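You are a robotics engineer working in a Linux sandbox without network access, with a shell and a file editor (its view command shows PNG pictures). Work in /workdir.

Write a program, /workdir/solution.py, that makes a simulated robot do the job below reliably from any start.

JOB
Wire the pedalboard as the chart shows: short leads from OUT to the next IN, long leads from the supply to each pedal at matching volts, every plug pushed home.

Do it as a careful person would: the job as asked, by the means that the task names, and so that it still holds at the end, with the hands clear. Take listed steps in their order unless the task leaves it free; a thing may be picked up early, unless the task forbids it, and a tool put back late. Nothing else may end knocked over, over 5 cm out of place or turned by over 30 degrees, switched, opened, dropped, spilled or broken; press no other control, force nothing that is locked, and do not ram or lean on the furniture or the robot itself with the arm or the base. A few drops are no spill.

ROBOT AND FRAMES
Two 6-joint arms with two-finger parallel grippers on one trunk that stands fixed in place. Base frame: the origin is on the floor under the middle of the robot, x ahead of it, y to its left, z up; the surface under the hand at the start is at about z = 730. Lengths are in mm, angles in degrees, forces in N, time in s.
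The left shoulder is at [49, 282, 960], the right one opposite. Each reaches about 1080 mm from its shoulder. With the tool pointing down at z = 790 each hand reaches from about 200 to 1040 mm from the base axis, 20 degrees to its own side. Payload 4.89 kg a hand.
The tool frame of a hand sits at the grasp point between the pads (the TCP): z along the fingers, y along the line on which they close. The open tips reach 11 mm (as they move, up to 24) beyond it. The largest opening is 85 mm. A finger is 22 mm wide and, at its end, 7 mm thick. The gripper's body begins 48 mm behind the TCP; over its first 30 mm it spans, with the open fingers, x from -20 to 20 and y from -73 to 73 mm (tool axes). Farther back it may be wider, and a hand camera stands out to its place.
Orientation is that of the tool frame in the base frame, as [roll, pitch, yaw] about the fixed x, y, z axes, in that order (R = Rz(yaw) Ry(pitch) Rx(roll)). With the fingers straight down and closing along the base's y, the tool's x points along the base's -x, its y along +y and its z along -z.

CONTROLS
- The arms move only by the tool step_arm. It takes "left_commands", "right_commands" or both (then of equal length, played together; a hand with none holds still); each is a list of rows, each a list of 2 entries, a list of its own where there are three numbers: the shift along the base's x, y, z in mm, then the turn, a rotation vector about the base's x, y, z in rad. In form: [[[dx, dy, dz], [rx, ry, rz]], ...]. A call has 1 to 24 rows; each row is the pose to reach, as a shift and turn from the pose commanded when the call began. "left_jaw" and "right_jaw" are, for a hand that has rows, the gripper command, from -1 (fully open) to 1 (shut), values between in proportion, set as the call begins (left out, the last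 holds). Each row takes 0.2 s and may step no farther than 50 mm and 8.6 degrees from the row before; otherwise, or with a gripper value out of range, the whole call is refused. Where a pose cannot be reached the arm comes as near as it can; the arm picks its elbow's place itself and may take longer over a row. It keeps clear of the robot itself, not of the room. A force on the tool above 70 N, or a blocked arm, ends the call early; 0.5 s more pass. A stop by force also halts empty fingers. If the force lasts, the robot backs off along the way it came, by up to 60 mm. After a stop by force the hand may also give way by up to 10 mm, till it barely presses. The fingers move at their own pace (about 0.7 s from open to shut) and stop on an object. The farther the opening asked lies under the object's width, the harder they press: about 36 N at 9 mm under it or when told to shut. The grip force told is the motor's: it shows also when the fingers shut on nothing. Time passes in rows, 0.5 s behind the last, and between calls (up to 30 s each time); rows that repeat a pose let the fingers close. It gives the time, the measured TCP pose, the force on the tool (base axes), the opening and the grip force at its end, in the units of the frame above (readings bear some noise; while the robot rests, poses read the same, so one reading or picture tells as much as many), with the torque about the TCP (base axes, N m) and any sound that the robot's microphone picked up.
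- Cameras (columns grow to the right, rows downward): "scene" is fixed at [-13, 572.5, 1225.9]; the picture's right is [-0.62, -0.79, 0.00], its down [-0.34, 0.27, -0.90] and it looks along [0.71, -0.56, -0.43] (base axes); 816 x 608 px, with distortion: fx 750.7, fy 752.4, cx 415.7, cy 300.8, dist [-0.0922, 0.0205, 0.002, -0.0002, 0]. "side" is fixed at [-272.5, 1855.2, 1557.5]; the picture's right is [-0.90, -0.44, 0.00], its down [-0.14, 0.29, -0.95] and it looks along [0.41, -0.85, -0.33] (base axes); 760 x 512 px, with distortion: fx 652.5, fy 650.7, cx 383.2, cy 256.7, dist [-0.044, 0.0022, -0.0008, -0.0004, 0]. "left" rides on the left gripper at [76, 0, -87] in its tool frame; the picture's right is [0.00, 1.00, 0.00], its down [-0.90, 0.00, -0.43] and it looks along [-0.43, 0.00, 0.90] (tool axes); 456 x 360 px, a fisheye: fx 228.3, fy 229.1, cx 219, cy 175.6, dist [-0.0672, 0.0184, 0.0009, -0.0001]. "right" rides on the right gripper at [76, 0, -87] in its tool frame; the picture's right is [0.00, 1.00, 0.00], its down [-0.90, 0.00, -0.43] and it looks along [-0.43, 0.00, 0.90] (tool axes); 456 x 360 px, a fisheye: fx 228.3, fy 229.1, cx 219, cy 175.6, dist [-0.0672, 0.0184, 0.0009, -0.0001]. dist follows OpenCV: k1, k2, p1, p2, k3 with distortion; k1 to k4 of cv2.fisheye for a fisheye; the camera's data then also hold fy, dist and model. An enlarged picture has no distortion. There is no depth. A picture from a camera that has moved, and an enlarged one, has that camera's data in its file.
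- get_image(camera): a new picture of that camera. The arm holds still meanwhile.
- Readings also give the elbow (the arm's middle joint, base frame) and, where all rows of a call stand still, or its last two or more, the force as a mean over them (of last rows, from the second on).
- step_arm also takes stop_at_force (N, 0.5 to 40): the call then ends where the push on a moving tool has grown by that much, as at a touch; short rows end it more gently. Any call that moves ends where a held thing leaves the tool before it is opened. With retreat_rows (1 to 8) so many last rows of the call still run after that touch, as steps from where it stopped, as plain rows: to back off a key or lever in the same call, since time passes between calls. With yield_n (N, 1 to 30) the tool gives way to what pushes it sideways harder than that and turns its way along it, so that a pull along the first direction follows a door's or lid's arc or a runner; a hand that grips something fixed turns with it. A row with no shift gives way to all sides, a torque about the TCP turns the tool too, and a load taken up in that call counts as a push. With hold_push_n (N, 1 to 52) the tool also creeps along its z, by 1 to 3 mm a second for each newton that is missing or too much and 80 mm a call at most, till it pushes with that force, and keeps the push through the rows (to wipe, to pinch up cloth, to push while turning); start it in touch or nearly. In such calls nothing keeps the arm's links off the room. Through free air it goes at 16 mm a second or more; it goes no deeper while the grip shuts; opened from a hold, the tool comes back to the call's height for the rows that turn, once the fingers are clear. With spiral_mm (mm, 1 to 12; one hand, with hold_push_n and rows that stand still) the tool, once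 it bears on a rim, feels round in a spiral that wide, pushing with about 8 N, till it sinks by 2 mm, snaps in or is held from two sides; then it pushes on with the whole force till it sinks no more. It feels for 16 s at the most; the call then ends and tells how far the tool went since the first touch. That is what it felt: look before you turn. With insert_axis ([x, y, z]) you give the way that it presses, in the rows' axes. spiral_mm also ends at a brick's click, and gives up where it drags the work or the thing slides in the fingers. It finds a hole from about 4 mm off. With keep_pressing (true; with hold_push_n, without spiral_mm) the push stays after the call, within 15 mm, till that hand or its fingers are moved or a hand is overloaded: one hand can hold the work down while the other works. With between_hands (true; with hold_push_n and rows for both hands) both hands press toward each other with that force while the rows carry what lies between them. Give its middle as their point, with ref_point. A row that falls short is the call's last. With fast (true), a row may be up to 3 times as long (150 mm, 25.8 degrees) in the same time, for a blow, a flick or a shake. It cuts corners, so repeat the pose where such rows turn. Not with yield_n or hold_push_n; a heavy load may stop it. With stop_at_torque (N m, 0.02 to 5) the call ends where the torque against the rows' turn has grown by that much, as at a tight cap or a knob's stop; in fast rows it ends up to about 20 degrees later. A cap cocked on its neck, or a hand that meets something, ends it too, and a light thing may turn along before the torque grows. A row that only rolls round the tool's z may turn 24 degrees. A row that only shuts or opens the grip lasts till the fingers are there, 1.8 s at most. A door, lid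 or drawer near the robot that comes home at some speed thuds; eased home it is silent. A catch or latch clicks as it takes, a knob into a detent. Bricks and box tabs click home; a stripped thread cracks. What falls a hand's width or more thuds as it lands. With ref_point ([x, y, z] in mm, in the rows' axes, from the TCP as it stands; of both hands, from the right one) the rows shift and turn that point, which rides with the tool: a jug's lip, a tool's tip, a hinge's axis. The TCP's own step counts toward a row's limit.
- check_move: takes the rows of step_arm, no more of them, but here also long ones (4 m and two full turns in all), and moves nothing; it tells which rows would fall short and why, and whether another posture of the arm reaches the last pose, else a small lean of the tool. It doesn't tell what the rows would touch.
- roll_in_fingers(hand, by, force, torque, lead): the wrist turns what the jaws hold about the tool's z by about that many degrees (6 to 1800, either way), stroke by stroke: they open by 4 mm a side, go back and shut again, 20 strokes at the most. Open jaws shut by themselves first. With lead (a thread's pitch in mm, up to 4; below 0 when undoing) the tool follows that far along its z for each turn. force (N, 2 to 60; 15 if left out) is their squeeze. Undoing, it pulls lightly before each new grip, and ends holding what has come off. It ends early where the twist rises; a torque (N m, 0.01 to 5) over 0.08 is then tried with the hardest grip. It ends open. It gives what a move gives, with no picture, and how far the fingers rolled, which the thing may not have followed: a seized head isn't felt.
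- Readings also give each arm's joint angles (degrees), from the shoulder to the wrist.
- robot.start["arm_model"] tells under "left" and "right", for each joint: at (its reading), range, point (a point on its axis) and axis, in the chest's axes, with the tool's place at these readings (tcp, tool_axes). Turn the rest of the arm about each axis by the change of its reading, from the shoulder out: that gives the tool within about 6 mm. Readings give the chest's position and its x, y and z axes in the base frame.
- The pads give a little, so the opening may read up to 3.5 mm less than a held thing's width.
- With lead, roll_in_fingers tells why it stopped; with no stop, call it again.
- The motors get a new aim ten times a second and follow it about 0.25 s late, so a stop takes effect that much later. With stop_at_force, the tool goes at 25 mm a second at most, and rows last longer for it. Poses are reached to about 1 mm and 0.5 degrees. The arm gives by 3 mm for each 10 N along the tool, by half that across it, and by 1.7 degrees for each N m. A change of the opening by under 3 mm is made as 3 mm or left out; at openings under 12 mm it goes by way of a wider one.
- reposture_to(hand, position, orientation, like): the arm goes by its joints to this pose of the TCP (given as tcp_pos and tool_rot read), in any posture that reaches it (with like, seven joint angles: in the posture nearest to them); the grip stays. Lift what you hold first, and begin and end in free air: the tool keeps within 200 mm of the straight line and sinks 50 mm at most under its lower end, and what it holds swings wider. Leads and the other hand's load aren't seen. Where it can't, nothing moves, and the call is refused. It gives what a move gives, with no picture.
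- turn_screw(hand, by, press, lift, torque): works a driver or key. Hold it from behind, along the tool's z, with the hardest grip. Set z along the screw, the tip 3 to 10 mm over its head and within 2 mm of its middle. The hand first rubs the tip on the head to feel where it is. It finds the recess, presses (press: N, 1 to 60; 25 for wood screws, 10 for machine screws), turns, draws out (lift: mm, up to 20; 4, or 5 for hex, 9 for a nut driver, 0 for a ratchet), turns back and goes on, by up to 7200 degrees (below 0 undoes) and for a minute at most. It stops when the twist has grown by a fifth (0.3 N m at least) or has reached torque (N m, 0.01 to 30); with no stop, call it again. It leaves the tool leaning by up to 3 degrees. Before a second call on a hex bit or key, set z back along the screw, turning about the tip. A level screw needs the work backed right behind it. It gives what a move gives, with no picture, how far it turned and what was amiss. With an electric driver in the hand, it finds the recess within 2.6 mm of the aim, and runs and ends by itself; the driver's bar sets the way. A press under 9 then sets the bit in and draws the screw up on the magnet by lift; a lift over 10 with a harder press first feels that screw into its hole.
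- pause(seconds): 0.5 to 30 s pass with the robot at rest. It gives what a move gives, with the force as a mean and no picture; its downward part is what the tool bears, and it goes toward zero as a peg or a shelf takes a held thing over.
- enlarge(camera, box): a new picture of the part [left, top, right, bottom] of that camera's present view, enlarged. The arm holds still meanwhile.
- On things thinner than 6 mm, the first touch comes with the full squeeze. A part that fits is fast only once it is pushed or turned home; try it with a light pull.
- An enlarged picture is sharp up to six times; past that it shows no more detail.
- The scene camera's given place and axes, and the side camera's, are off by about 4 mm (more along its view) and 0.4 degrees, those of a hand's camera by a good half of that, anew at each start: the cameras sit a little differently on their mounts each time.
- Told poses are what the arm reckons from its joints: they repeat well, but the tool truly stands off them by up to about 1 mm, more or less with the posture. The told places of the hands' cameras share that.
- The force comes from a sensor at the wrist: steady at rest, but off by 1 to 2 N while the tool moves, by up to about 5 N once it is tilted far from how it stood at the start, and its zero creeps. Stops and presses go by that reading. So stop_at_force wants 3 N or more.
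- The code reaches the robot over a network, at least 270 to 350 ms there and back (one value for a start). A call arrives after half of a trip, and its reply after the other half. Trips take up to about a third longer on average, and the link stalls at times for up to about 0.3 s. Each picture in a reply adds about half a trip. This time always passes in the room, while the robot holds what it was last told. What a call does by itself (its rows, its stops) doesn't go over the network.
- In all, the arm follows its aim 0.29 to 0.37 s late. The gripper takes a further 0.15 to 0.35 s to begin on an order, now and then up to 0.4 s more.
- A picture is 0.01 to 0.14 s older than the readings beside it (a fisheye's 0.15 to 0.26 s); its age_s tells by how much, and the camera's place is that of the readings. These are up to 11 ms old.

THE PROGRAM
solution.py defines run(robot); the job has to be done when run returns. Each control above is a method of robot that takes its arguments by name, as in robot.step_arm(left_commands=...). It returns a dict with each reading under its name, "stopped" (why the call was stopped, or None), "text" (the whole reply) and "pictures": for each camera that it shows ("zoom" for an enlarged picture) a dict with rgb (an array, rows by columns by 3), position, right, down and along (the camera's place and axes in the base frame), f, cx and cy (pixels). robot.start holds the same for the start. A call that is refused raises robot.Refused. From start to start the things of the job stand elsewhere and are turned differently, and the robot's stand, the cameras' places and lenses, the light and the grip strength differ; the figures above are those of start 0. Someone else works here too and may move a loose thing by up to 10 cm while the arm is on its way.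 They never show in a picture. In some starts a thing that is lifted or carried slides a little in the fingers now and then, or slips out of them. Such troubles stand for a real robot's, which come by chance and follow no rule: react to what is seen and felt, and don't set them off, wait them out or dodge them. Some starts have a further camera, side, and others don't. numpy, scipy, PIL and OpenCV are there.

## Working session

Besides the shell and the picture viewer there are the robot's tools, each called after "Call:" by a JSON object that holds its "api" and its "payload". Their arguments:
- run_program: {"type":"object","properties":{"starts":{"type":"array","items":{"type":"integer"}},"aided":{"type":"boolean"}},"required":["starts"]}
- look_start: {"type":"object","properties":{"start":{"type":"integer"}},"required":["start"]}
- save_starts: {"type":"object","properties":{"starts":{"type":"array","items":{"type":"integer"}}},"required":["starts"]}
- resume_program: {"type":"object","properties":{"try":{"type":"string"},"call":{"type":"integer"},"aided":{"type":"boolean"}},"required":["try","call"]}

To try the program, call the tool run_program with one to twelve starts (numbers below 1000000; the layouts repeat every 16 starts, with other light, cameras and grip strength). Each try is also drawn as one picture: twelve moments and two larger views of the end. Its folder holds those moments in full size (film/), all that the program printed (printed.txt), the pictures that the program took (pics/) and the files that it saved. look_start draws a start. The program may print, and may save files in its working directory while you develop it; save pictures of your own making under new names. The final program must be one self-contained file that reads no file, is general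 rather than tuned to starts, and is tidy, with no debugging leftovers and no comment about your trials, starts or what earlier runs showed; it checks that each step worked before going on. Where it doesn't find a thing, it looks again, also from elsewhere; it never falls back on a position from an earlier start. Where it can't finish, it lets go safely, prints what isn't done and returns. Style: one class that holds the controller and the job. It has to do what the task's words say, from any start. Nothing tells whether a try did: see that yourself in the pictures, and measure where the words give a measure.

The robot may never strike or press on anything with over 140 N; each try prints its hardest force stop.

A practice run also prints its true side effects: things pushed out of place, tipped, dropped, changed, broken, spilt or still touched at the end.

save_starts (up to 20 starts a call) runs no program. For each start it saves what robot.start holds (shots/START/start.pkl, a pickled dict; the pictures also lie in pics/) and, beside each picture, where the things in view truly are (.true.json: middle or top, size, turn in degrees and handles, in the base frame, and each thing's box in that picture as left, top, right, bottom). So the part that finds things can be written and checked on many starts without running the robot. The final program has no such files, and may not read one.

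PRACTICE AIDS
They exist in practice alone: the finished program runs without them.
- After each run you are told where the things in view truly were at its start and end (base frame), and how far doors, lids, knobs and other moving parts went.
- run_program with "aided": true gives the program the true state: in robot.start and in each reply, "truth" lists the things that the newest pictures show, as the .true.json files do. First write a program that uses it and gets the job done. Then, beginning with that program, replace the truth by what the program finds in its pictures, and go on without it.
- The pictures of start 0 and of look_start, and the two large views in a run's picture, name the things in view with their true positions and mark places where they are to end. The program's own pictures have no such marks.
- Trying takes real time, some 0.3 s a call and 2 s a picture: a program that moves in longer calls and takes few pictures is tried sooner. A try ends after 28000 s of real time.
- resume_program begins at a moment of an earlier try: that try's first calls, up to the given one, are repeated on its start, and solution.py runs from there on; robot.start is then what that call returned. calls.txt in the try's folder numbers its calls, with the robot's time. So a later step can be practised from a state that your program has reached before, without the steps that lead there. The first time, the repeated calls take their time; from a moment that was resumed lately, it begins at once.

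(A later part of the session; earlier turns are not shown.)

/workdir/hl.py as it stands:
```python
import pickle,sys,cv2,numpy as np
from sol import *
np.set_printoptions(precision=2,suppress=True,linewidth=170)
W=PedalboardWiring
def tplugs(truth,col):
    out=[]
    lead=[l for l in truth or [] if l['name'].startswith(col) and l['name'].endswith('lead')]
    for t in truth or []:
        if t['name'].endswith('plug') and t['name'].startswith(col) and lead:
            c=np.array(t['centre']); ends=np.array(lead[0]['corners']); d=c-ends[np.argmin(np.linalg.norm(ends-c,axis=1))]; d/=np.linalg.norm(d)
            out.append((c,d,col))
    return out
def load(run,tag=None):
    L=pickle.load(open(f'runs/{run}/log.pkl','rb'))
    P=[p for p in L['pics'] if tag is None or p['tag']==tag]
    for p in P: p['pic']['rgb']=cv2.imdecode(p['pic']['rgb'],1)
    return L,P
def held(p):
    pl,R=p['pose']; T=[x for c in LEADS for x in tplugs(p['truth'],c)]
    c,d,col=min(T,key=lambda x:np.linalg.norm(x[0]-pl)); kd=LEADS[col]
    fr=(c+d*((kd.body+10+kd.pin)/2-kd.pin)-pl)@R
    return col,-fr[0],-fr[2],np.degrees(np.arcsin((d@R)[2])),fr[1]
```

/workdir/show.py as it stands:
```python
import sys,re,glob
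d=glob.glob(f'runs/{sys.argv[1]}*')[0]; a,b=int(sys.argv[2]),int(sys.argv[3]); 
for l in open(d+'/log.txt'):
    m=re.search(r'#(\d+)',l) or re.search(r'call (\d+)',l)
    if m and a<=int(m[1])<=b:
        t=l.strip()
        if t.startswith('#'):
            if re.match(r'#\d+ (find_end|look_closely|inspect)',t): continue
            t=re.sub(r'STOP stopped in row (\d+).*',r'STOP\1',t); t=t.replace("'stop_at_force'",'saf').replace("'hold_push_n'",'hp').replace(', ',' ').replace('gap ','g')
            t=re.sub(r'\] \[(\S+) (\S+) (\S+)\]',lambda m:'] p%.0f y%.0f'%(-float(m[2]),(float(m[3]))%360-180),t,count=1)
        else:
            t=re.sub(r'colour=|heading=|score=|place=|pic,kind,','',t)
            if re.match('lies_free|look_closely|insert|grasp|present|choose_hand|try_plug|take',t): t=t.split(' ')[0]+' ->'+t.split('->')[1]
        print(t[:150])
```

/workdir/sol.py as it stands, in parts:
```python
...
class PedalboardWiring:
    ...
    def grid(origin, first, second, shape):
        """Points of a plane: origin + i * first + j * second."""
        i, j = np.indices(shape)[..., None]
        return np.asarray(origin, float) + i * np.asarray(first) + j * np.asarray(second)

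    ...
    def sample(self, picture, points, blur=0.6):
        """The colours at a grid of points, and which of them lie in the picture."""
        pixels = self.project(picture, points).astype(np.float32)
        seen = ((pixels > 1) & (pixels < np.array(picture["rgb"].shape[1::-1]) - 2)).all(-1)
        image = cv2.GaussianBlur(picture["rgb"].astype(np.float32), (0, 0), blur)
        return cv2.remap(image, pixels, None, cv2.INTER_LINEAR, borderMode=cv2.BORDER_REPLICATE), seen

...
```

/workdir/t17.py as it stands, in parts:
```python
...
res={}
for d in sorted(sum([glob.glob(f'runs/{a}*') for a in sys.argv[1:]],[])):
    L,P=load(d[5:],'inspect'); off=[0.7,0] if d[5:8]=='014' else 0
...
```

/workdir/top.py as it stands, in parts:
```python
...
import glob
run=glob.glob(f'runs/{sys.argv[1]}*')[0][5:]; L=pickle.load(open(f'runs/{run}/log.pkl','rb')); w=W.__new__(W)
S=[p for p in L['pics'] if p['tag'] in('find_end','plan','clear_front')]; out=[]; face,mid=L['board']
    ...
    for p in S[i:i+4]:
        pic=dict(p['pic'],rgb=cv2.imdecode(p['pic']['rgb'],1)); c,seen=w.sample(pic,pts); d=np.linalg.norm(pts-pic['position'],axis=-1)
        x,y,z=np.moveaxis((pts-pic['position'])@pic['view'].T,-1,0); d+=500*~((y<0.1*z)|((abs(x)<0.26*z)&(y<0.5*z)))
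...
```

Call:
{"api": "run_program", "payload": {"starts": [1008,1010,1012,1013,1015,1016,1018,1019,1020,1021,1022,1037]}}

```text
start 1008: the program ran to its end; ended at 854 s after 428 calls; force stops 0; side effects: none; picture: runs/018_start1008/film.png
truly, at the start (base frame, mm): red patch lead middle [682.0, 245.0, 736.0]; red patch plug middle [716.0, 358.0, 737.0], turned 162.0 degrees; red patch plug middle [638.0, 135.0, 737.0], turned -20.0 degrees; purple patch lead middle [713.0, -199.0, 733.0]; purple patch plug middle [705.0, -81.0, 737.0], turned 99.0 degrees; purple patch plug middle [725.0, -316.0, 737.0], turned 104.0 degrees; black power lead middle [677.0, 59.0, 732.0]; black power plug middle [666.0, 305.0, 736.0], turned -85.0 degrees; black power plug middle [689.0, -186.0, 736.0], turned -78.0 degrees; white power lead middle [618.0, 39.0, 732.0]; white power plug middle [633.0, 285.0, 736.0], turned 85.0 degrees; white power plug middle [603.0, -206.0, 736.0], turned 78.0 degrees; yellow power lead middle [537.0, 121.0, 732.0]; yellow power plug middle [596.0, 360.0, 736.0], turned 76.0 degrees; yellow power plug middle [479.0, -117.0, 736.0], turned 94.0 degrees
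truly, at the end (base frame, mm): red patch lead middle [647.0, 150.0, 765.0]; red patch plug middle [720.0, 181.0, 771.0], turned 90.0 degrees; red patch plug middle [720.0, 123.0, 771.0], turned 90.0 degrees; purple patch lead middle [648.0, 33.0, 764.0]; purple patch plug middle [720.0, 61.0, 771.0], turned 161.0 degrees; purple patch plug middle [720.0, 3.0, 771.0], turned 1.0 degrees; black power lead middle [631.0, 26.0, 759.0]; black power plug middle [712.0, 212.0, 771.0], turned 173.0 degrees; black power plug middle [712.0, -162.0, 771.0], turned 5.0 degrees; white power lead middle [595.0, -7.0, 746.0]; white power plug middle [712.0, 92.0, 771.0], turned 153.0 degrees; white power plug middle [712.0, -126.0, 771.0], turned 21.0 degrees; yellow power lead middle [600.0, -82.0, 748.0]; yellow power plug middle [712.0, -28.0, 771.0], turned -166.0 degrees; yellow power plug middle [712.0, -198.0, 771.0], turned -45.0 degrees

start 1010: the program ran to its end; ended at 961 s after 475 calls; force stops 0; side effects: none; picture: runs/018_start1010/film.png
truly, at the start (base frame, mm): red patch lead middle [672.0, 205.0, 735.0]; red patch plug middle [710.0, 317.0, 737.0], turned 59.0 degrees; red patch plug middle [629.0, 95.0, 737.0], turned 67.0 degrees; purple patch lead middle [672.0, -173.0, 733.0]; purple patch plug middle [667.0, -55.0, 737.0], turned 97.0 degrees; purple patch plug middle [675.0, -291.0, 737.0], turned 98.0 degrees; black power lead middle [634.0, -69.0, 733.0]; black power plug middle [689.0, 169.0, 736.0], turned 80.0 degrees; black power plug middle [576.0, -306.0, 736.0], turned 17.0 degrees; white power lead middle [657.0, 145.0, 734.0]; white power plug middle [606.0, 385.0, 736.0], turned 99.0 degrees; white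 power plug middle [708.0, -95.0, 736.0], turned 109.0 degrees; yellow power lead middle [612.0, -23.0, 733.0]; yellow power plug middle [606.0, 223.0, 736.0], turned -84.0 degrees; yellow power plug middle [614.0, -268.0, 736.0], turned 94.0 degrees
truly, at the end (base frame, mm): red patch lead middle [647.0, 151.0, 764.0]; red patch plug middle [720.0, 181.0, 771.0], turned 125.0 degrees; red patch plug middle [720.0, 123.0, 771.0], turned -83.0 degrees; purple patch lead middle [648.0, 33.0, 766.0]; purple patch plug middle [720.0, 61.0, 771.0], turned 77.0 degrees; purple patch plug middle [720.0, 3.0, 771.0], turned -97.0 degrees; black power lead middle [602.0, -86.0, 761.0]; black power plug middle [711.0, -28.0, 772.0], turned 90.0 degrees; black power plug middle [712.0, -198.0, 771.0], turned 66.0 degrees; white power lead middle [691.0, 33.0, 760.0]; white power plug middle [710.0, 92.0, 772.0], turned -91.0 degrees; white power plug middle [711.0, -125.0, 771.0], turned 54.0 degrees; yellow power lead middle [627.0, 21.0, 767.0]; yellow power plug middle [712.0, 212.0, 771.0], turned -173.0 degrees; yellow power plug middle [712.0, -162.0, 771.0], turned -2.0 degrees

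start 1012: the program ran to its end; ended at 941 s after 467 calls; force stops 0; side effects: none; picture: runs/018_start1012/film.png
truly, at the start (base frame, mm): red patch lead middle [700.0, 217.0, 733.0]; red patch plug middle [680.0, 333.0, 737.0], turned 107.0 degrees; red patch plug middle [718.0, 100.0, 737.0], turned 103.0 degrees; purple patch lead middle [719.0, -105.0, 733.0]; purple patch plug middle [723.0, 13.0, 737.0], turned 93.0 degrees; purple patch plug middle [713.0, -223.0, 737.0], turned 94.0 degrees; black power lead middle [736.0, 48.0, 732.0]; black power plug middle [722.0, 293.0, 736.0], turned 90.0 degrees; black power plug middle [750.0, -198.0, 736.0], turned 78.0 degrees; white power lead middle [663.0, -1.0, 732.0]; white power plug middle [646.0, 244.0, 736.0], turned 90.0 degrees; white power plug middle [679.0, -246.0, 736.0], turned 88.0 degrees; yellow power lead middle [639.0, -79.0, 732.0]; yellow power plug middle [597.0, 163.0, 736.0], turned 99.0 degrees; yellow power plug middle [682.0, -322.0, 736.0], turned 118.0 degrees
truly, at the end (base frame, mm): red patch lead middle [714.0, 124.0, 766.0]; red patch plug middle [770.0, 181.0, 771.0], turned 94.0 degrees; red patch plug middle [770.0, 123.0, 771.0], turned 86.0 degrees; purple patch lead middle [698.0, 34.0, 765.0]; purple patch plug middle [770.0, 61.0, 771.0], turned -120.0 degrees; purple patch plug middle [770.0, 3.0, 771.0], turned 26.0 degrees; black power lead middle [720.0, -30.0, 769.0]; black power plug middle [761.0, -28.0, 772.0], turned -14.0 degrees; black power plug middle [761.0, -197.0, 771.0], turned 89.0 degrees; white power lead middle [649.0, -16.0, 746.0]; white power plug middle [762.0, 92.0, 771.0], turned 32.0 degrees; white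 power plug middle [762.0, -126.0, 771.0], turned 17.0 degrees; yellow power lead middle [684.0, 19.0, 760.0]; yellow power plug middle [762.0, 212.0, 771.0], turned 154.0 degrees; yellow power plug middle [762.0, -162.0, 771.0], turned 13.0 degrees

start 1013: the program ran to its end; ended at 1506 s after 828 calls; force stops 0; side effects: none; picture: runs/018_start1013/film.png
truly, at the start (base frame, mm): red patch lead middle [757.0, 217.0, 734.0]; red patch plug middle [741.0, 333.0, 737.0], turned 22.0 degrees; red patch plug middle [775.0, 100.0, 738.0], turned 179.0 degrees; purple patch lead middle [788.0, -152.0, 733.0]; purple patch plug middle [770.0, -35.0, 737.0], turned 104.0 degrees; purple patch plug middle [806.0, -269.0, 737.0], turned 105.0 degrees; black power lead middle [702.0, -84.0, 732.0]; black power plug middle [731.0, 160.0, 736.0], turned -59.0 degrees; black power plug middle [671.0, -327.0, 736.0], turned -81.0 degrees; white power lead middle [656.0, 75.0, 732.0]; white power plug middle [630.0, 319.0, 736.0], turned 97.0 degrees; white power plug middle [682.0, -169.0, 736.0], turned 93.0 degrees; yellow power lead middle [737.0, -11.0, 732.0]; yellow power plug middle [788.0, 230.0, 736.0], turned -99.0 degrees; yellow power plug middle [694.0, -253.0, 736.0], turned -112.0 degrees
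truly, at the end (base frame, mm): red patch lead middle [748.0, 153.0, 760.0]; red patch plug middle [820.0, 181.0, 771.0], turned 160.0 degrees; red patch plug middle [820.0, 123.0, 771.0], turned -48.0 degrees; purple patch lead middle [749.0, 27.0, 765.0]; purple patch plug middle [820.0, 61.0, 771.0], turned 90.0 degrees; purple patch plug middle [820.0, 3.0, 771.0], turned -38.0 degrees; black power lead middle [731.0, -66.0, 746.0]; black power plug middle [812.0, -28.0, 771.0], turned -109.0 degrees; black power plug middle [812.0, -198.0, 771.0], turned 26.0 degrees; white power lead middle [735.0, 34.0, 762.0]; white power plug middle [811.0, 211.0, 771.0], turned 115.0 degrees; white power plug middle [812.0, -162.0, 771.0], turned 5.0 degrees; yellow power lead middle [744.0, 35.0, 748.0]; yellow power plug middle [812.0, 92.0, 771.0], turned -149.0 degrees; yellow power plug middle [812.0, -126.0, 771.0], turned -114.0 degrees

start 1015: the program ran to its end; ended at 2046 s after 1064 calls; force stops 0; side effects: none; picture: runs/018_start1015/film.png
truly, at the start (base frame, mm): red patch lead middle [690.0, 227.0, 734.0]; red patch plug middle [726.0, 340.0, 737.0], turned 67.0 degrees; red patch plug middle [650.0, 116.0, 737.0], turned 70.0 degrees; purple patch lead middle [696.0, -181.0, 735.0]; purple patch plug middle [654.0, -71.0, 737.0], turned 111.0 degrees; purple patch plug middle [733.0, -293.0, 737.0], turned 124.0 degrees; black power lead middle [696.0, -44.0, 732.0]; black power plug middle [715.0, 200.0, 736.0], turned 78.0 degrees; black power plug middle [675.0, -288.0, 736.0], turned 89.0 degrees; white power lead middle [676.0, 151.0, 733.0]; white power plug middle [651.0, 394.0, 736.0], turned 74.0 degrees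; white power plug middle [713.0, -91.0, 736.0], turned 103.0 degrees; yellow power lead middle [512.0, -61.0, 732.0]; yellow power plug middle [554.0, 181.0, 736.0], turned 79.0 degrees; yellow power plug middle [470.0, -303.0, 736.0], turned 98.0 degrees
truly, at the end (base frame, mm): red patch lead middle [653.0, 136.0, 773.0]; red patch plug middle [720.0, 181.0, 771.0], turned 95.0 degrees; red patch plug middle [720.0, 123.0, 771.0], turned 47.0 degrees; purple patch lead middle [652.0, 36.0, 782.0]; purple patch plug middle [720.0, 61.0, 771.0], turned 149.0 degrees; purple patch plug middle [720.0, 3.0, 771.0], turned 49.0 degrees; black power lead middle [652.0, 131.0, 775.0]; black power plug middle [689.0, 39.0, 745.0], turned -9.0 degrees; black power plug middle [712.0, 92.0, 771.0], turned -169.0 degrees; white power lead middle [636.0, 23.0, 746.0]; white power plug middle [712.0, 212.0, 771.0], turned -166.0 degrees; white power plug middle [712.0, -162.0, 771.0], turned -64.0 degrees; yellow power lead middle [597.0, -78.0, 749.0]; yellow power plug middle [712.0, -28.0, 771.0], turned -160.0 degrees; yellow power plug middle [712.0, -198.0, 771.0], turned 32.0 degrees
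Not done: the black lead is not home in POWER 9 V

start 1016: the program ran to its end; ended at 806 s after 408 calls; force stops 0; side effects: none; picture: runs/018_start1016/film.png
truly, at the start (base frame, mm): red patch lead middle [684.0, 198.0, 733.0]; red patch plug middle [706.0, 314.0, 737.0], turned 85.0 degrees; red patch plug middle [663.0, 82.0, 737.0], turned 84.0 degrees; purple patch lead middle [659.0, -120.0, 733.0]; purple patch plug middle [641.0, -4.0, 737.0], turned 103.0 degrees; purple patch plug middle [675.0, -237.0, 737.0], turned 105.0 degrees; black power lead middle [626.0, 16.0, 732.0]; black power plug middle [628.0, 262.0, 736.0], turned 88.0 degrees; black power plug middle [623.0, -229.0, 736.0], turned 82.0 degrees; white power lead middle [598.0, 150.0, 732.0]; white power plug middle [596.0, 396.0, 736.0], turned 89.0 degrees; white power plug middle [600.0, -96.0, 736.0], turned 83.0 degrees; yellow power lead middle [579.0, -58.0, 732.0]; yellow power plug middle [536.0, 184.0, 736.0], turned 101.0 degrees; yellow power plug middle [623.0, -300.0, 736.0], turned 116.0 degrees; wiring chart middle [951.0, 20.0, 863.0], turned -90.0 degrees
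truly, at the end (base frame, mm): red patch lead middle [648.0, 152.0, 762.0]; red patch plug middle [720.0, 181.0, 771.0], turned 135.0 degrees; red patch plug middle [720.0, 123.0, 771.0], turned -18.0 degrees; purple patch lead middle [648.0, 35.0, 766.0]; purple patch plug middle [720.0, 61.0, 771.0], turned -11.0 degrees; purple patch plug middle [720.0, 3.0, 771.0], turned 49.0 degrees; black power lead middle [598.0, -34.0, 742.0]; black power plug middle [712.0, 92.0, 771.0], turned 147.0 degrees; black power plug middle [711.0, -126.0, 770.0], turned -1.0 degrees; white power lead middle [632.0, 25.0, 756.0]; white power plug middle [712.0, 212.0, 771.0], turned -85.0 degrees; white power plug middle [712.0, -162.0, 771.0], turned 31.0 degrees; yellow power lead middle [589.0, -107.0, 748.0]; yellow power plug middle [712.0, -28.0, 771.0], turned -136.0 degrees; yellow power plug middle [712.0, -198.0, 771.0], turned -48.0 degrees

start 1018: the program ran to its end; ended at 757 s after 384 calls; force stops 0; side effects: none; picture: runs/018_start1018/film.png
truly, at the start (base frame, mm): red patch lead middle [685.0, 84.0, 733.0]; red patch plug middle [670.0, 201.0, 737.0], turned 102.0 degrees; red patch plug middle [704.0, -32.0, 737.0], turned 102.0 degrees; purple patch lead middle [671.0, -119.0, 733.0]; purple patch plug middle [655.0, -2.0, 737.0], turned 103.0 degrees; purple patch plug middle [687.0, -236.0, 737.0], turned 104.0 degrees; black power lead middle [621.0, -108.0, 732.0]; black power plug middle [625.0, 137.0, 736.0], turned 86.0 degrees; black power plug middle [616.0, -354.0, 736.0], turned 83.0 degrees; white power lead middle [667.0, 106.0, 732.0]; white power plug middle [636.0, 349.0, 736.0], turned 101.0 degrees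; white power plug middle [706.0, -134.0, 736.0], turned 87.0 degrees; yellow power lead middle [574.0, 10.0, 732.0]; yellow power plug middle [558.0, 256.0, 736.0], turned 93.0 degrees; yellow power plug middle [590.0, -235.0, 736.0], turned 112.0 degrees
truly, at the end (base frame, mm): red patch lead middle [648.0, 152.0, 762.0]; red patch plug middle [720.0, 181.0, 771.0], turned -168.0 degrees; red patch plug middle [720.0, 123.0, 771.0], turned -7.0 degrees; purple patch lead middle [648.0, 33.0, 764.0]; purple patch plug middle [720.0, 61.0, 771.0], turned -120.0 degrees; purple patch plug middle [720.0, 3.0, 771.0], turned -8.0 degrees; black power lead middle [590.0, -122.0, 746.0]; black power plug middle [712.0, -28.0, 771.0], turned 115.0 degrees; black power plug middle [712.0, -198.0, 770.0], turned 6.0 degrees; white power lead middle [593.0, -14.0, 746.0]; white power plug middle [712.0, 92.0, 771.0], turned -157.0 degrees; white power plug middle [711.0, -126.0, 770.0], turned 0.0 degrees; yellow power lead middle [630.0, 24.0, 760.0]; yellow power plug middle [712.0, 212.0, 771.0], turned -155.0 degrees; yellow power plug middle [712.0, -162.0, 771.0], turned -6.0 degrees

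start 1019: the program ran to its end; ended at 842 s after 415 calls; force stops 0; side effects: none; picture: runs/018_start1019/film.png
truly, at the start (base frame, mm): red patch lead middle [750.0, 210.0, 733.0]; red patch plug middle [782.0, 324.0, 737.0], turned 80.0 degrees; red patch plug middle [719.0, 96.0, 737.0], turned 79.0 degrees; purple patch lead middle [733.0, -145.0, 733.0]; purple patch plug middle [724.0, -27.0, 737.0], turned 99.0 degrees; purple patch plug middle [741.0, -263.0, 737.0], turned 100.0 degrees; black power lead middle [682.0, 106.0, 732.0]; black power plug middle [697.0, 352.0, 736.0], turned 83.0 degrees; black power plug middle [667.0, -139.0, 736.0], turned 81.0 degrees; white power lead middle [643.0, -33.0, 732.0]; white power plug middle [650.0, 213.0, 736.0], turned 85.0 degrees; white power plug middle [635.0, -278.0, 736.0], turned 83.0 degrees; yellow power lead middle [606.0, 106.0, 732.0]; yellow power plug middle [602.0, 352.0, 736.0], turned 90.0 degrees; yellow power plug middle [611.0, -140.0, 736.0], turned 109.0 degrees
truly, at the end (base frame, mm): red patch lead middle [698.0, 152.0, 764.0]; red patch plug middle [770.0, 181.0, 771.0], turned -116.0 degrees; red patch plug middle [770.0, 123.0, 771.0], turned -19.0 degrees; purple patch lead middle [698.0, 34.0, 764.0]; purple patch plug middle [770.0, 61.0, 771.0], turned -163.0 degrees; purple patch plug middle [770.0, 3.0, 771.0], turned 17.0 degrees; black power lead middle [643.0, -16.0, 747.0]; black power plug middle [762.0, 92.0, 771.0], turned -136.0 degrees; black power plug middle [762.0, -126.0, 771.0], turned 14.0 degrees; white power lead middle [681.0, 25.0, 761.0]; white power plug middle [761.0, 212.0, 770.0], turned -173.0 degrees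; white power plug middle [762.0, -162.0, 771.0], turned -59.0 degrees; yellow power lead middle [639.0, -115.0, 747.0]; yellow power plug middle [762.0, -28.0, 771.0], turned -100.0 degrees; yellow power plug middle [762.0, -198.0, 771.0], turned -5.0 degrees

start 1020: the program ran to its end; ended at 912 s after 442 calls; force stops 0; side effects: none; picture: runs/018_start1020/film.png
truly, at the start (base frame, mm): red patch lead middle [701.0, 233.0, 733.0]; red patch plug middle [691.0, 351.0, 737.0], turned 100.0 degrees; red patch plug middle [711.0, 116.0, 737.0], turned 99.0 degrees; purple patch lead middle [678.0, -158.0, 735.0]; purple patch plug middle [699.0, -42.0, 737.0], turned 80.0 degrees; purple patch plug middle [657.0, -274.0, 737.0], turned 81.0 degrees; black power lead middle [665.0, 24.0, 732.0]; black power plug middle [636.0, 268.0, 736.0], turned 67.0 degrees; black power plug middle [694.0, -220.0, 736.0], turned -174.0 degrees; white power lead middle [580.0, 116.0, 732.0]; white power plug middle [574.0, 359.0, 736.0], turned 91.0 degrees; white power plug middle [586.0, -127.0, 736.0], turned 82.0 degrees; yellow power lead middle [580.0, 45.0, 733.0]; yellow power plug middle [596.0, 290.0, 736.0], turned -2.0 degrees; yellow power plug middle [557.0, -199.0, 736.0], turned 115.0 degrees; wiring chart middle [951.0, 20.0, 863.0], turned -90.0 degrees
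truly, at the end (base frame, mm): red patch lead middle [648.0, 152.0, 762.0]; red patch plug middle [720.0, 181.0, 771.0], turned -147.0 degrees; red patch plug middle [720.0, 123.0, 771.0], turned 20.0 degrees; purple patch lead middle [648.0, 34.0, 764.0]; purple patch plug middle [720.0, 61.0, 771.0], turned 154.0 degrees; purple patch plug middle [720.0, 3.0, 771.0], turned -14.0 degrees; black power lead middle [593.0, -116.0, 748.0]; black power plug middle [712.0, -28.0, 771.0], turned -34.0 degrees; black power plug middle [712.0, -198.0, 771.0], turned 124.0 degrees; white power lead middle [593.0, -12.0, 747.0]; white power plug middle [712.0, 92.0, 771.0], turned -99.0 degrees; white power plug middle [711.0, -126.0, 770.0], turned 3.0 degrees; yellow power lead middle [631.0, 25.0, 758.0]; yellow power plug middle [712.0, 212.0, 771.0], turned 104.0 degrees; yellow power plug middle [712.0, -162.0, 771.0], turned 28.0 degrees

start 1021: the program ran to its end; ended at 1035 s after 523 calls; force stops 0; side effects: none; picture: runs/018_start1021/film.png
truly, at the start (base frame, mm): red patch lead middle [687.0, 141.0, 733.0]; red patch plug middle [676.0, 259.0, 737.0], turned 173.0 degrees; red patch plug middle [698.0, 24.0, 740.0], turned -2.0 degrees; purple patch lead middle [657.0, -75.0, 733.0]; purple patch plug middle [631.0, 40.0, 737.0], turned 108.0 degrees; purple patch plug middle [684.0, -190.0, 737.0], turned 110.0 degrees; black power lead middle [684.0, -64.0, 732.0]; black power plug middle [622.0, 173.0, 736.0], turned 104.0 degrees; black power plug middle [749.0, -301.0, 736.0], turned 104.0 degrees; white power lead middle [710.0, -72.0, 733.0]; white power plug middle [693.0, 173.0, 738.0], turned 2.0 degrees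; white power plug middle [700.0, -315.0, 736.0], turned 128.0 degrees; yellow power lead middle [556.0, 52.0, 732.0]; yellow power plug middle [562.0, 298.0, 736.0], turned 88.0 degrees; yellow power plug middle [550.0, -193.0, 736.0], turned 107.0 degrees; wiring chart middle [951.0, 20.0, 863.0], turned -90.0 degrees
truly, at the end (base frame, mm): red patch lead middle [647.0, 154.0, 771.0]; red patch plug middle [720.0, 181.0, 771.0], turned 84.0 degrees; red patch plug middle [720.0, 123.0, 771.0], turned 11.0 degrees; purple patch lead middle [648.0, 34.0, 762.0]; purple patch plug middle [720.0, 61.0, 771.0], turned -121.0 degrees; purple patch plug middle [720.0, 3.0, 771.0], turned -41.0 degrees; black power lead middle [643.0, 12.0, 756.0]; black power plug middle [712.0, 92.0, 771.0], turned 176.0 degrees; black power plug middle [712.0, -126.0, 771.0], turned -18.0 degrees; white power lead middle [591.0, -122.0, 747.0]; white power plug middle [712.0, -28.0, 771.0], turned -178.0 degrees; white power plug middle [712.0, -198.0, 771.0], turned -14.0 degrees; yellow power lead middle [635.0, 24.0, 747.0]; yellow power plug middle [712.0, 212.0, 771.0], turned -138.0 degrees; yellow power plug middle [712.0, -162.0, 771.0], turned -9.0 degrees
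truly, parts that move: mailer right inner wall turns from 90 (shut) to 0 (open) degrees: -0 at the start, -0 to -0 on the way, -0 at the end

start 1022: the program ran to its end; ended at 956 s after 465 calls; force stops 0; side effects: none; picture: runs/018_start1022/film.png
truly, at the start (base frame, mm): red patch lead middle [677.0, 227.0, 733.0]; red patch plug middle [671.0, 345.0, 737.0], turned 98.0 degrees; red patch plug middle [683.0, 109.0, 737.0], turned 97.0 degrees; purple patch lead middle [694.0, -129.0, 733.0]; purple patch plug middle [685.0, -12.0, 737.0], turned 99.0 degrees; purple patch plug middle [702.0, -247.0, 737.0], turned 101.0 degrees; black power lead middle [633.0, 119.0, 733.0]; black power plug middle [571.0, 357.0, 736.0], turned 16.0 degrees; black power plug middle [701.0, -117.0, 738.0], turned -163.0 degrees; white power lead middle [623.0, -91.0, 732.0]; white power plug middle [635.0, 152.0, 736.0], turned 84.0 degrees; white power plug middle [607.0, -331.0, 736.0], turned 63.0 degrees; yellow power lead middle [577.0, -26.0, 733.0]; yellow power plug middle [512.0, 211.0, 736.0], turned -12.0 degrees; yellow power plug middle [646.0, -261.0, 736.0], turned 116.0 degrees
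truly, at the end (base frame, mm): red patch lead middle [648.0, 153.0, 762.0]; red patch plug middle [720.0, 181.0, 771.0], turned -166.0 degrees; red patch plug middle [720.0, 123.0, 771.0], turned 12.0 degrees; purple patch lead middle [648.0, 34.0, 764.0]; purple patch plug middle [720.0, 61.0, 771.0], turned -111.0 degrees; purple patch plug middle [720.0, 3.0, 771.0], turned 47.0 degrees; black power lead middle [632.0, 24.0, 756.0]; black power plug middle [712.0, 212.0, 771.0], turned 165.0 degrees; black power plug middle [712.0, -162.0, 771.0], turned 15.0 degrees; white power lead middle [591.0, -111.0, 753.0]; white power plug middle [712.0, -28.0, 771.0], turned 90.0 degrees; white power plug middle [712.0, -198.0, 771.0], turned 8.0 degrees; yellow power lead middle [601.0, -41.0, 748.0]; yellow power plug middle [712.0, 92.0, 771.0], turned 154.0 degrees; yellow power plug middle [712.0, -126.0, 771.0], turned 25.0 degrees

start 1037: the program ran to its end; ended at 998 s after 503 calls; force stops 0; side effects: none; picture: runs/018_start1037/film.png
truly, at the start (base frame, mm): red patch lead middle [687.0, 141.0, 733.0]; red patch plug middle [676.0, 259.0, 737.0], turned 173.0 degrees; red patch plug middle [698.0, 24.0, 740.0], turned -2.0 degrees; purple patch lead middle [657.0, -75.0, 733.0]; purple patch plug middle [631.0, 40.0, 737.0], turned 108.0 degrees; purple patch plug middle [684.0, -190.0, 737.0], turned 110.0 degrees; black power lead middle [684.0, -64.0, 732.0]; black power plug middle [622.0, 173.0, 736.0], turned 104.0 degrees; black power plug middle [749.0, -301.0, 736.0], turned 104.0 degrees; white power lead middle [710.0, -72.0, 733.0]; white power plug middle [693.0, 173.0, 738.0], turned 2.0 degrees;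 white power plug middle [700.0, -315.0, 736.0], turned 128.0 degrees; yellow power lead middle [556.0, 52.0, 732.0]; yellow power plug middle [562.0, 298.0, 736.0], turned 88.0 degrees; yellow power plug middle [550.0, -193.0, 736.0], turned 107.0 degrees; wiring chart middle [951.0, 20.0, 863.0], turned -90.0 degrees
truly, at the end (base frame, mm): red patch lead middle [648.0, 152.0, 762.0]; red patch plug middle [720.0, 181.0, 771.0], turned -111.0 degrees; red patch plug middle [720.0, 123.0, 771.0], turned 0.0 degrees; purple patch lead middle [648.0, 33.0, 764.0]; purple patch plug middle [720.0, 61.0, 771.0], turned -141.0 degrees; purple patch plug middle [720.0, 3.0, 771.0], turned 12.0 degrees; black power lead middle [592.0, -100.0, 749.0]; black power plug middle [712.0, -28.0, 771.0], turned 129.0 degrees; black power plug middle [712.0, -198.0, 771.0], turned 60.0 degrees; white power lead middle [595.0, -27.0, 746.0]; white power plug middle [712.0, 92.0, 771.0], turned -147.0 degrees; white power plug middle [712.0, -126.0, 771.0], turned -47.0 degrees; yellow power lead middle [632.0, 24.0, 758.0]; yellow power plug middle [712.0, 212.0, 771.0], turned 97.0 degrees; yellow power plug middle [712.0, -162.0, 771.0], turned 17.0 degrees
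```

```bash
cd /workdir; cp sol.py sol_v4.py
python3 ov.py 018 | grep -A1 -E "start10(10|12|13|15|21)" | cut -c1-900; for s in 1010 1012; do grep -E "^ *(inspect)" runs/018_start$s/log.txt | sed -E 's/ +/ /g; s/inspect \((left|right),\(//; s/\),kind\)//' | tr '\n' ';'; echo; done
```

```text
018_start1010 END real 784 sim 961 boa 
    clear[PWPP@0] r:DROUT[NP@122] r:DROUT(bb) r:CHIN p:CHOUT[GP@198] p:CHOUT p:DEIN w:PO9 y:PO12 b:PO18 b:DE18 w:CH9 y:DR12 AGAINCHORUS,OUT 4.00@458 AGAINCHORUS,9 V 2.20@468
018_start1012 END real 810 sim 941 boa 
    clear[WPP@0] r:DROUT r:CHIN[IML@130] r:CHIN p:CHOUT p:DEIN w:PO9 y:PO12 b:PO18 b:DE18[GSP@325] b:DE18 w:CH9 y:DR12 AGAINPOWER,18 V 0.00@447
018_start1013 END real 1164 sim 1506 b 
    clear[PW@0] r:DROUT r:CHIN p:CHOUT[NxP@142] p:CHOUT[NxP@151] p:CHOUT[NxP@160] p:CHOUT[NxP@169] p:CHOUT[NxP@178] p:CHOUT[NxP@187] p:CHOUT[NxP@196] p:CHOUT[NxP@205] p:DEIN[NW@214] p:DEIN[GP@227] p:DEIN y:PO9 w:PO12 b:PO18 b:DE18 y:CH9 w:DR12 MISSINGCHORUS,OUT@451 p:CHOUT[NP@459] p:CHOUT[NSP@487] p:CHOUT[NSP@513] p:CHOUT[NSP@529] p:CHOUT[NP@545] p:CHOUT[NSP@562] p:CHOUT[NP@579] p:CHOUT[NSP@607] AGAINPOWER,12 V 1.00@647 MISSINGCHORUS,OUT@656 p:CHOUT[NSP@664] p:CHOUT[NSP@691] p:CHOUT[NSP@718] p:CHOUT[SML@745] p:CHOUT AGAINPOWER,12 V 2.80@802 AGAINDELAY,IN 0.80@817
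018_start1015 END real 1437 sim 2046 b Not done: the black lead is not home in POWER 9 V
    clear[WPWP@0] r:DROUT[NP@117] r:DROUT r:CHIN p:CHOUT p:DEIN b:PO9 w:PO12 y:PO18 y:DE18 b:CH9[GP@344] b:CH9[NSP@374] b:CH9[NSP@390] b:CH9[GP@407] b:CH9[NW@432] b:CH9[NxP@445] b:CH9[NW@459] b:CH9[NxP@472] w:DR12 AGAINPOWER,18 V 2.80@523 AGAINPOWER,9 V 0.00@532 MISSINGPOWER,9 V@532 AGAINDELAY,18 V 0.00@539 MISSINGDELAY,18 V@539 MISSINGCHORUS,9 V@546 b:PO9[NW@552] b:PO9[NxP@565] b:PO9[NW@579] b:PO9[NP@592] b:PO9[GxP@609] b:PO9[NP@652] b:PO9[NxP@687] b:PO9[NxP@711] y:DE18 b:CH9[NxP@763] b:CH9[NP@788] b:CH9 MISSINGPOWER,9 V@858 b:PO9[FW@873] b:PO9[FxP@896] b:PO9[FW@915] b:PO9[FxP@938] b:PO9[FW@957] b:PO9[FxP@980] b:PO9[FW@999] b:PO9[FxP@1022] MISSINGPOWER,9 V@1048
--
018_start1021 END real 818 sim 1034 bo 
    clear[PWPWPWP@0] r:DROUT r:CHIN[NP@202] r:CHIN p:CHOUT[NSP@245] p:CHOUT p:DEIN b:PO9[NW@314] b:PO9 y:PO12 w:PO18 w:DE18[NP@405] w:DE18 b:CH9 y:DR12
 POWER,18 V -> 0.00 #439 ; POWER,12 V -> -0.80 #441 ; POWER,9 V -> -0.40 #443 ; DELAY,18 V -> 0.40 #445 ; DELAY,IN -> 0.40 #448 ; CHORUS,OUT -> 4.00 #450 ; CHORUS,9 V -> 2.20 #460 ; CHORUS,IN -> 0.20 #470 ; DRIVE,OUT -> 0.40 #472 ; DRIVE,12 V -> 0.00 #474 ;
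 POWER,18 V -> None #439 ; POWER,12 V -> 0.20 #449 ; POWER,9 V -> -0.40 #451 ; DELAY,18 V -> 0.40 #453 ; DELAY,IN -> -0.40 #456 ; CHORUS,OUT -> 0.00 #458 ; CHORUS,9 V -> -0.40 #460 ; CHORUS,IN -> 0.20 #462 ; DRIVE,OUT -> -0.20 #464 ; DRIVE,12 V -> -0.40 #466 ;
```

```bash
cd /workdir; python3 top.py 018_start1015 57 117 245 344 374 407 552 873
```

```text
(no output)
```

View /workdir/v/top.png

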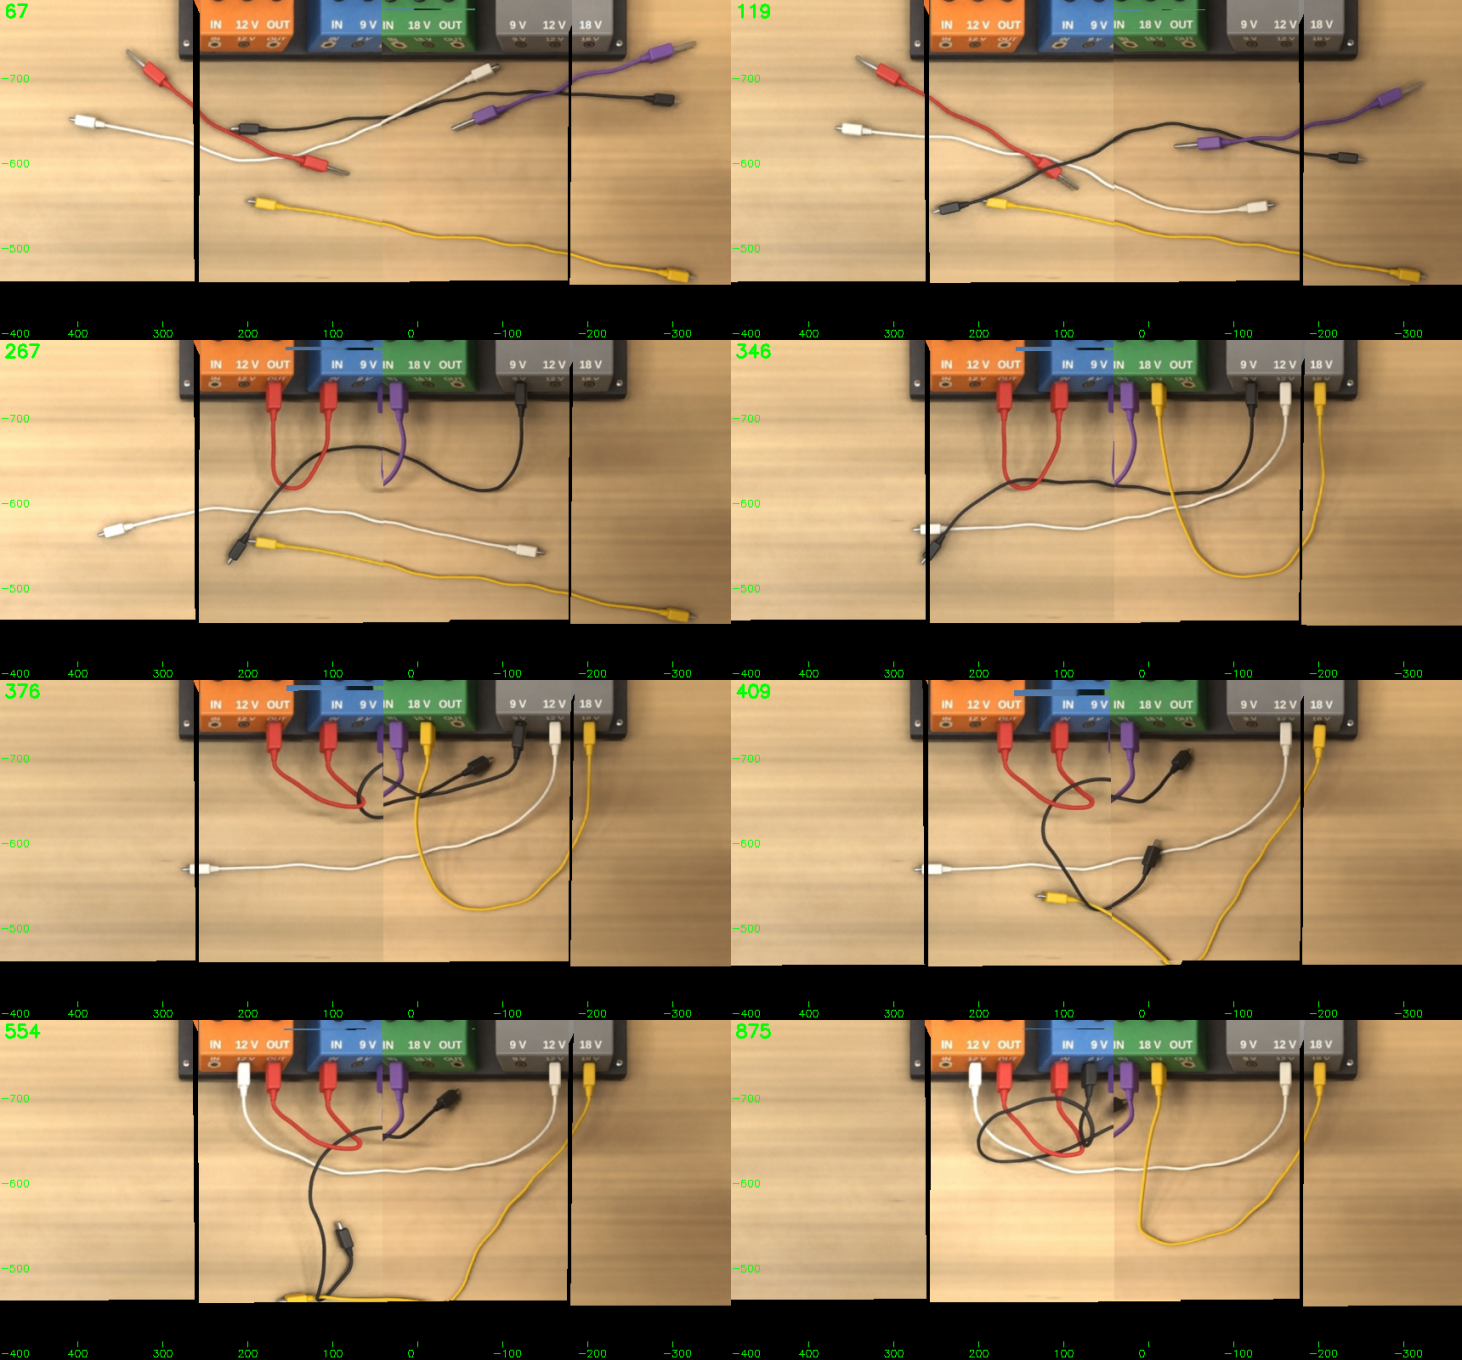

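```bash
cd /workdir; python3 show.py 018_start1015 344 374 | grep -E "find_end|plan_pull|look_cl|pull l|pull r|pinch \(|grasp" | cut -c1-110; python3 - <<'E'
import cv2,numpy as np,glob
print(sorted(glob.glob('runs/018_start1010/film/*'))[-4:])
E
cat > endv.py <<'E'
# mosaic of the last inspection pictures: endv.py run ...
from hl import *
import glob
w=W.__new__(W); out=[]
for a in sys.argv[1:]:
    L=pickle.load(open(glob.glob(f'runs/{a}*')[0]+'/log.pkl','rb')); face,mid=L['board']
    S=[p for p in L['pics'] if p['tag']=='inspect'][-10:]
    pts=w.grid([face+15,mid+190,L['table']+38],[-0.7,0,0],[0,-0.7,0],(190,760)); im=np.zeros((190,760,3),np.float32); q=np.full((190,760),1e9)
    for p in S:
        pic=dict(p['pic'],rgb=cv2.imdecode(p['pic']['rgb'],1)); c,seen=w.sample(pic,pts); d=np.linalg.norm(pts-pic['position'],axis=-1)
        b=seen&(d<q); im[b]=c[b]; q[b]=d[b]
    im=im.astype(np.uint8)[...,::-1].copy(); cv2.putText(im,a[-4:],(5,180),0,0.6,(0,255,0),2); out.append(im)
if len(out)%2: out.append(out[0]*0)
cv2.imwrite('v/a.png',np.vstack([np.hstack(out[i:i+2]) for i in range(0,len(out),2)]))
E
python3 top.py 018_start1010 400 >/dev/null; cp v/top.png v/t1.png; python3 top.py 018_start1012 325;  cp v/top.png v/t2.png; python3 top.py 018_start1012 400; cp v/top.png v/t3.png; python3 top.py 018_start1010 275; cp v/top.png v/t0.png; python3 -c "
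import cv2,numpy as np
a=[cv2.imread(f'v/t{i}.png')[:330] for i in range(4)]
cv2.imwrite('v/top.png',cv2.resize(np.vstack([np.hstack(a[:2]),np.hstack(a[2:])]),None,fx=0.85,fy=0.85,interpolation=cv2.INTER_AREA))"
```

```text
find_end (black,1) -> {black 144.00 0.84 [546.9,254.7]} #349
look_closely -> {black 144.00 1.01 [545.9,255.7]} #354
#355 grasp l [551.4 251.9 819.2] p-0 y144 F [-0.6 0.1 0.0] g21.1 gf 0.1
#356 grasp l [550.8 252.3 765.7] p-0 y144 F [-0.8 -0.3 0.4] g20.9 gf 0.1 {saf: 4} STOP13
#357 grasp l [550.8 252.7 766.5] p-0 y144 F [-0.6 0.5 -1.2] g21.1 gf 0.2
#358 grasp l [550.8 252.7 766.5] p-0 y144 F [-0.2 0.6 -0.9] g21.1 gf 0.0
#359 grasp l [550.5 252.9 847.7] p-0 y144 F [-0.1 0.5 -1.0] g21.1 gf 0.1
grasp -> None #359
plan_pull (black,[591.9,218.7],[545.9,255.7],-64.00,[542.9,151.7]) -> [506.9,71.5] #359
pinch (right,black,[591.9,218.7],-51.15) -> True #368
#369 pull r [560.7 164.0 783.8] p0 y-72 F [-0.4 2.0 0.0] g1.5 gf 34.8 {saf: 7}
#370 pull r [512.1 79.5 783.9] p-0 y-108 F [1.5 1.8 -0.3] g1.5 gf 34.8 {saf: 7}
#371 pull r [506.7 71.9 783.7] p-0 y-112 F [2.2 2.3 -0.2] g1.5 gf 35.0 {saf: 7}
#372 pull r [506.7 72.4 757.6] p-0 y-112 F [1.1 1.4 0.7] g1.5 gf 35.2 {saf: 5}
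#373 pull r [506.7 72.4 757.7] p-0 y-112 F [-0.1 0.9 0.9] g14.3 gf 0.3
#374 pull r [507.6 72.7 847.9] p0 y-112 F [3.2 3.1 -2.5] g14.7 gf 1.1
['runs/018_start1010/film/08_578s.png', 'runs/018_start1010/film/09_714s.png', 'runs/018_start1010/film/10_844s.png', 'runs/018_start1010/film/11_961s.png']
```

View /workdir/v/top.png

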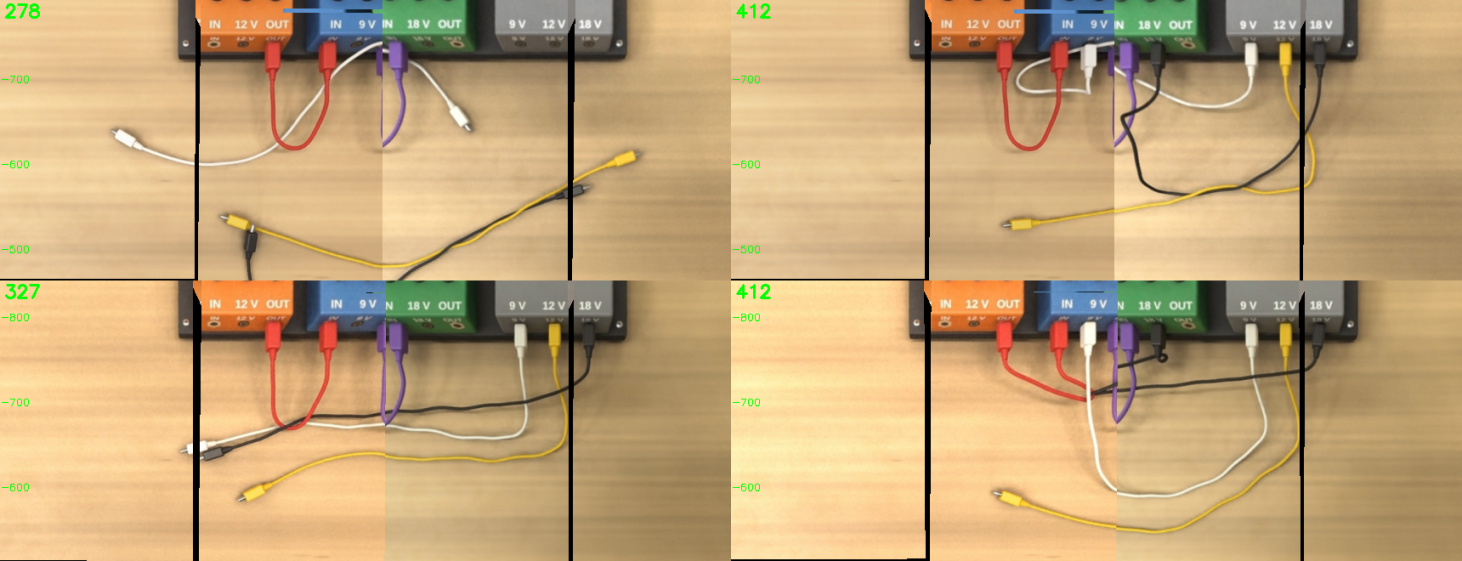

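```bash
cd /workdir
grep -l -E "(try_plug|present|insert) [lr] .*gap 0\.[0-9]" runs/01[2-8]*/log.txt; grep -h -E "leaves|left the|slip|thud" runs/01[2-8]*/log.txt | sed -E 's/ +/ /g' | cut -c1-250 | head -8; grep -l -E "leaves|left the|slip|thud" runs/01[2-8]*/log.txt | tr '\n' ' '; python3 show.py 018_start1012 140 170 | grep -E "measure_hold|insert|push_home" | cut -c1-120
```

```text
runs/018_start1020/log.txt
 #634 find_end l [592.4, 261.9, 999.8] [179.8, -0.2, -179.9] F [-1.0, 0.0, 0.0] gap 85.1 {'heard': 'thud'}
 #634 find_end r [592.9, -177.6, 1000.0] [179.9, 0.0, 179.9] F [0.0, -0.1, -0.3] gap 85.1 {'heard': 'thud'}
 #320 pull_clear l [563.5, -48.2, 756.8] [179.9, -0.2, -121.3] F [-0.3, 0.5, 1.7] gap 0.0 {'stop_at_force': 5} STOP stopped in row 7 (left hand): the held thing left the tool; the commanded pose is now the 
 #176 find_end l [643.2, 261.8, 999.3] [180.0, -0.2, -179.8] F [-0.5, -0.5, -0.6] gap 85.2 gf 0.2 {'heard': 'thud'}
 #176 find_end r [642.9, -177.8, 999.4] [179.9, 0.1, 179.9] F [0.2, 0.0, 0.3] gap 85.2 gf 0.1 {'heard': 'thud'}
 #271 try_plug r [636.9, -202.5, 811.4] [180.0, -0.4, 86.4] F [-0.8, 1.5, 0.2] gap 0.0 gf 23.0 {'stop_at_force': 7} STOP stopped in row 7 (right hand): the held thing left the tool; the commanded pose is now the 
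 #259 pull l [569.1, -65.4, 785.0] [-179.9, 0.0, -93.5] F [-0.2, 0.3, -0.1] gap 0.0 gf 21.5 {'stop_at_force': 7} STOP stopped in row 21 (left hand): the held thing left the tool; the commanded pose is now the 
runs/014_start33/log.txt runs/015_start53/log.txt runs/018_start1016/log.txt runs/018_start1020/log.txt runs/018_start1021/log.txt measure_hold ((pic,pic,pic),kind,-21.20) -> {front=13.90 rise=-22.29 pitch=4.50 1.63} #149
#150 insert l [717.2 122.6 818.1] p-4 y0 F [0.1 -0.5 0.1] g13.9 gf 33.8 {saf: 12}
#151 insert l [721.2 123.6 791.8] p-4 y0 F [0.5 -1.0 0.1] g13.9 gf 33.6 {saf: 12}
#152 insert l [734.3 122.9 789.5] p-4 y0 F [-7.4 0.4 -4.6] g13.9 gf 33.5 {saf: 15}
#153 push_home l [736.9 122.9 790.4] p-2 y0 F [-36.9 3.1 5.1] g13.9 gf 33.5 {hp: 40.0}
#154 push_home l [762.4 123.0 792.0] p-2 y0 F [-49.4 5.3 9.2] g13.9 gf 33.5 {hp: 50.0}
#155 push_home l [761.6 123.2 791.6] p-3 y0 F [-2.7 0.5 1.1] g13.9 gf 33.9 {hp: 2}
push_home (left,kind) -> False #155
#156 insert l [716.4 123.0 791.7] p-4 y0 F [0.8 -0.7 -0.4] g13.9 gf 33.7
insert -> False #156
measure_hold ((pic,pic,pic),kind,-21.20) -> {front=8.70 rise=-21.88 pitch=4.50 2.07} #163
```

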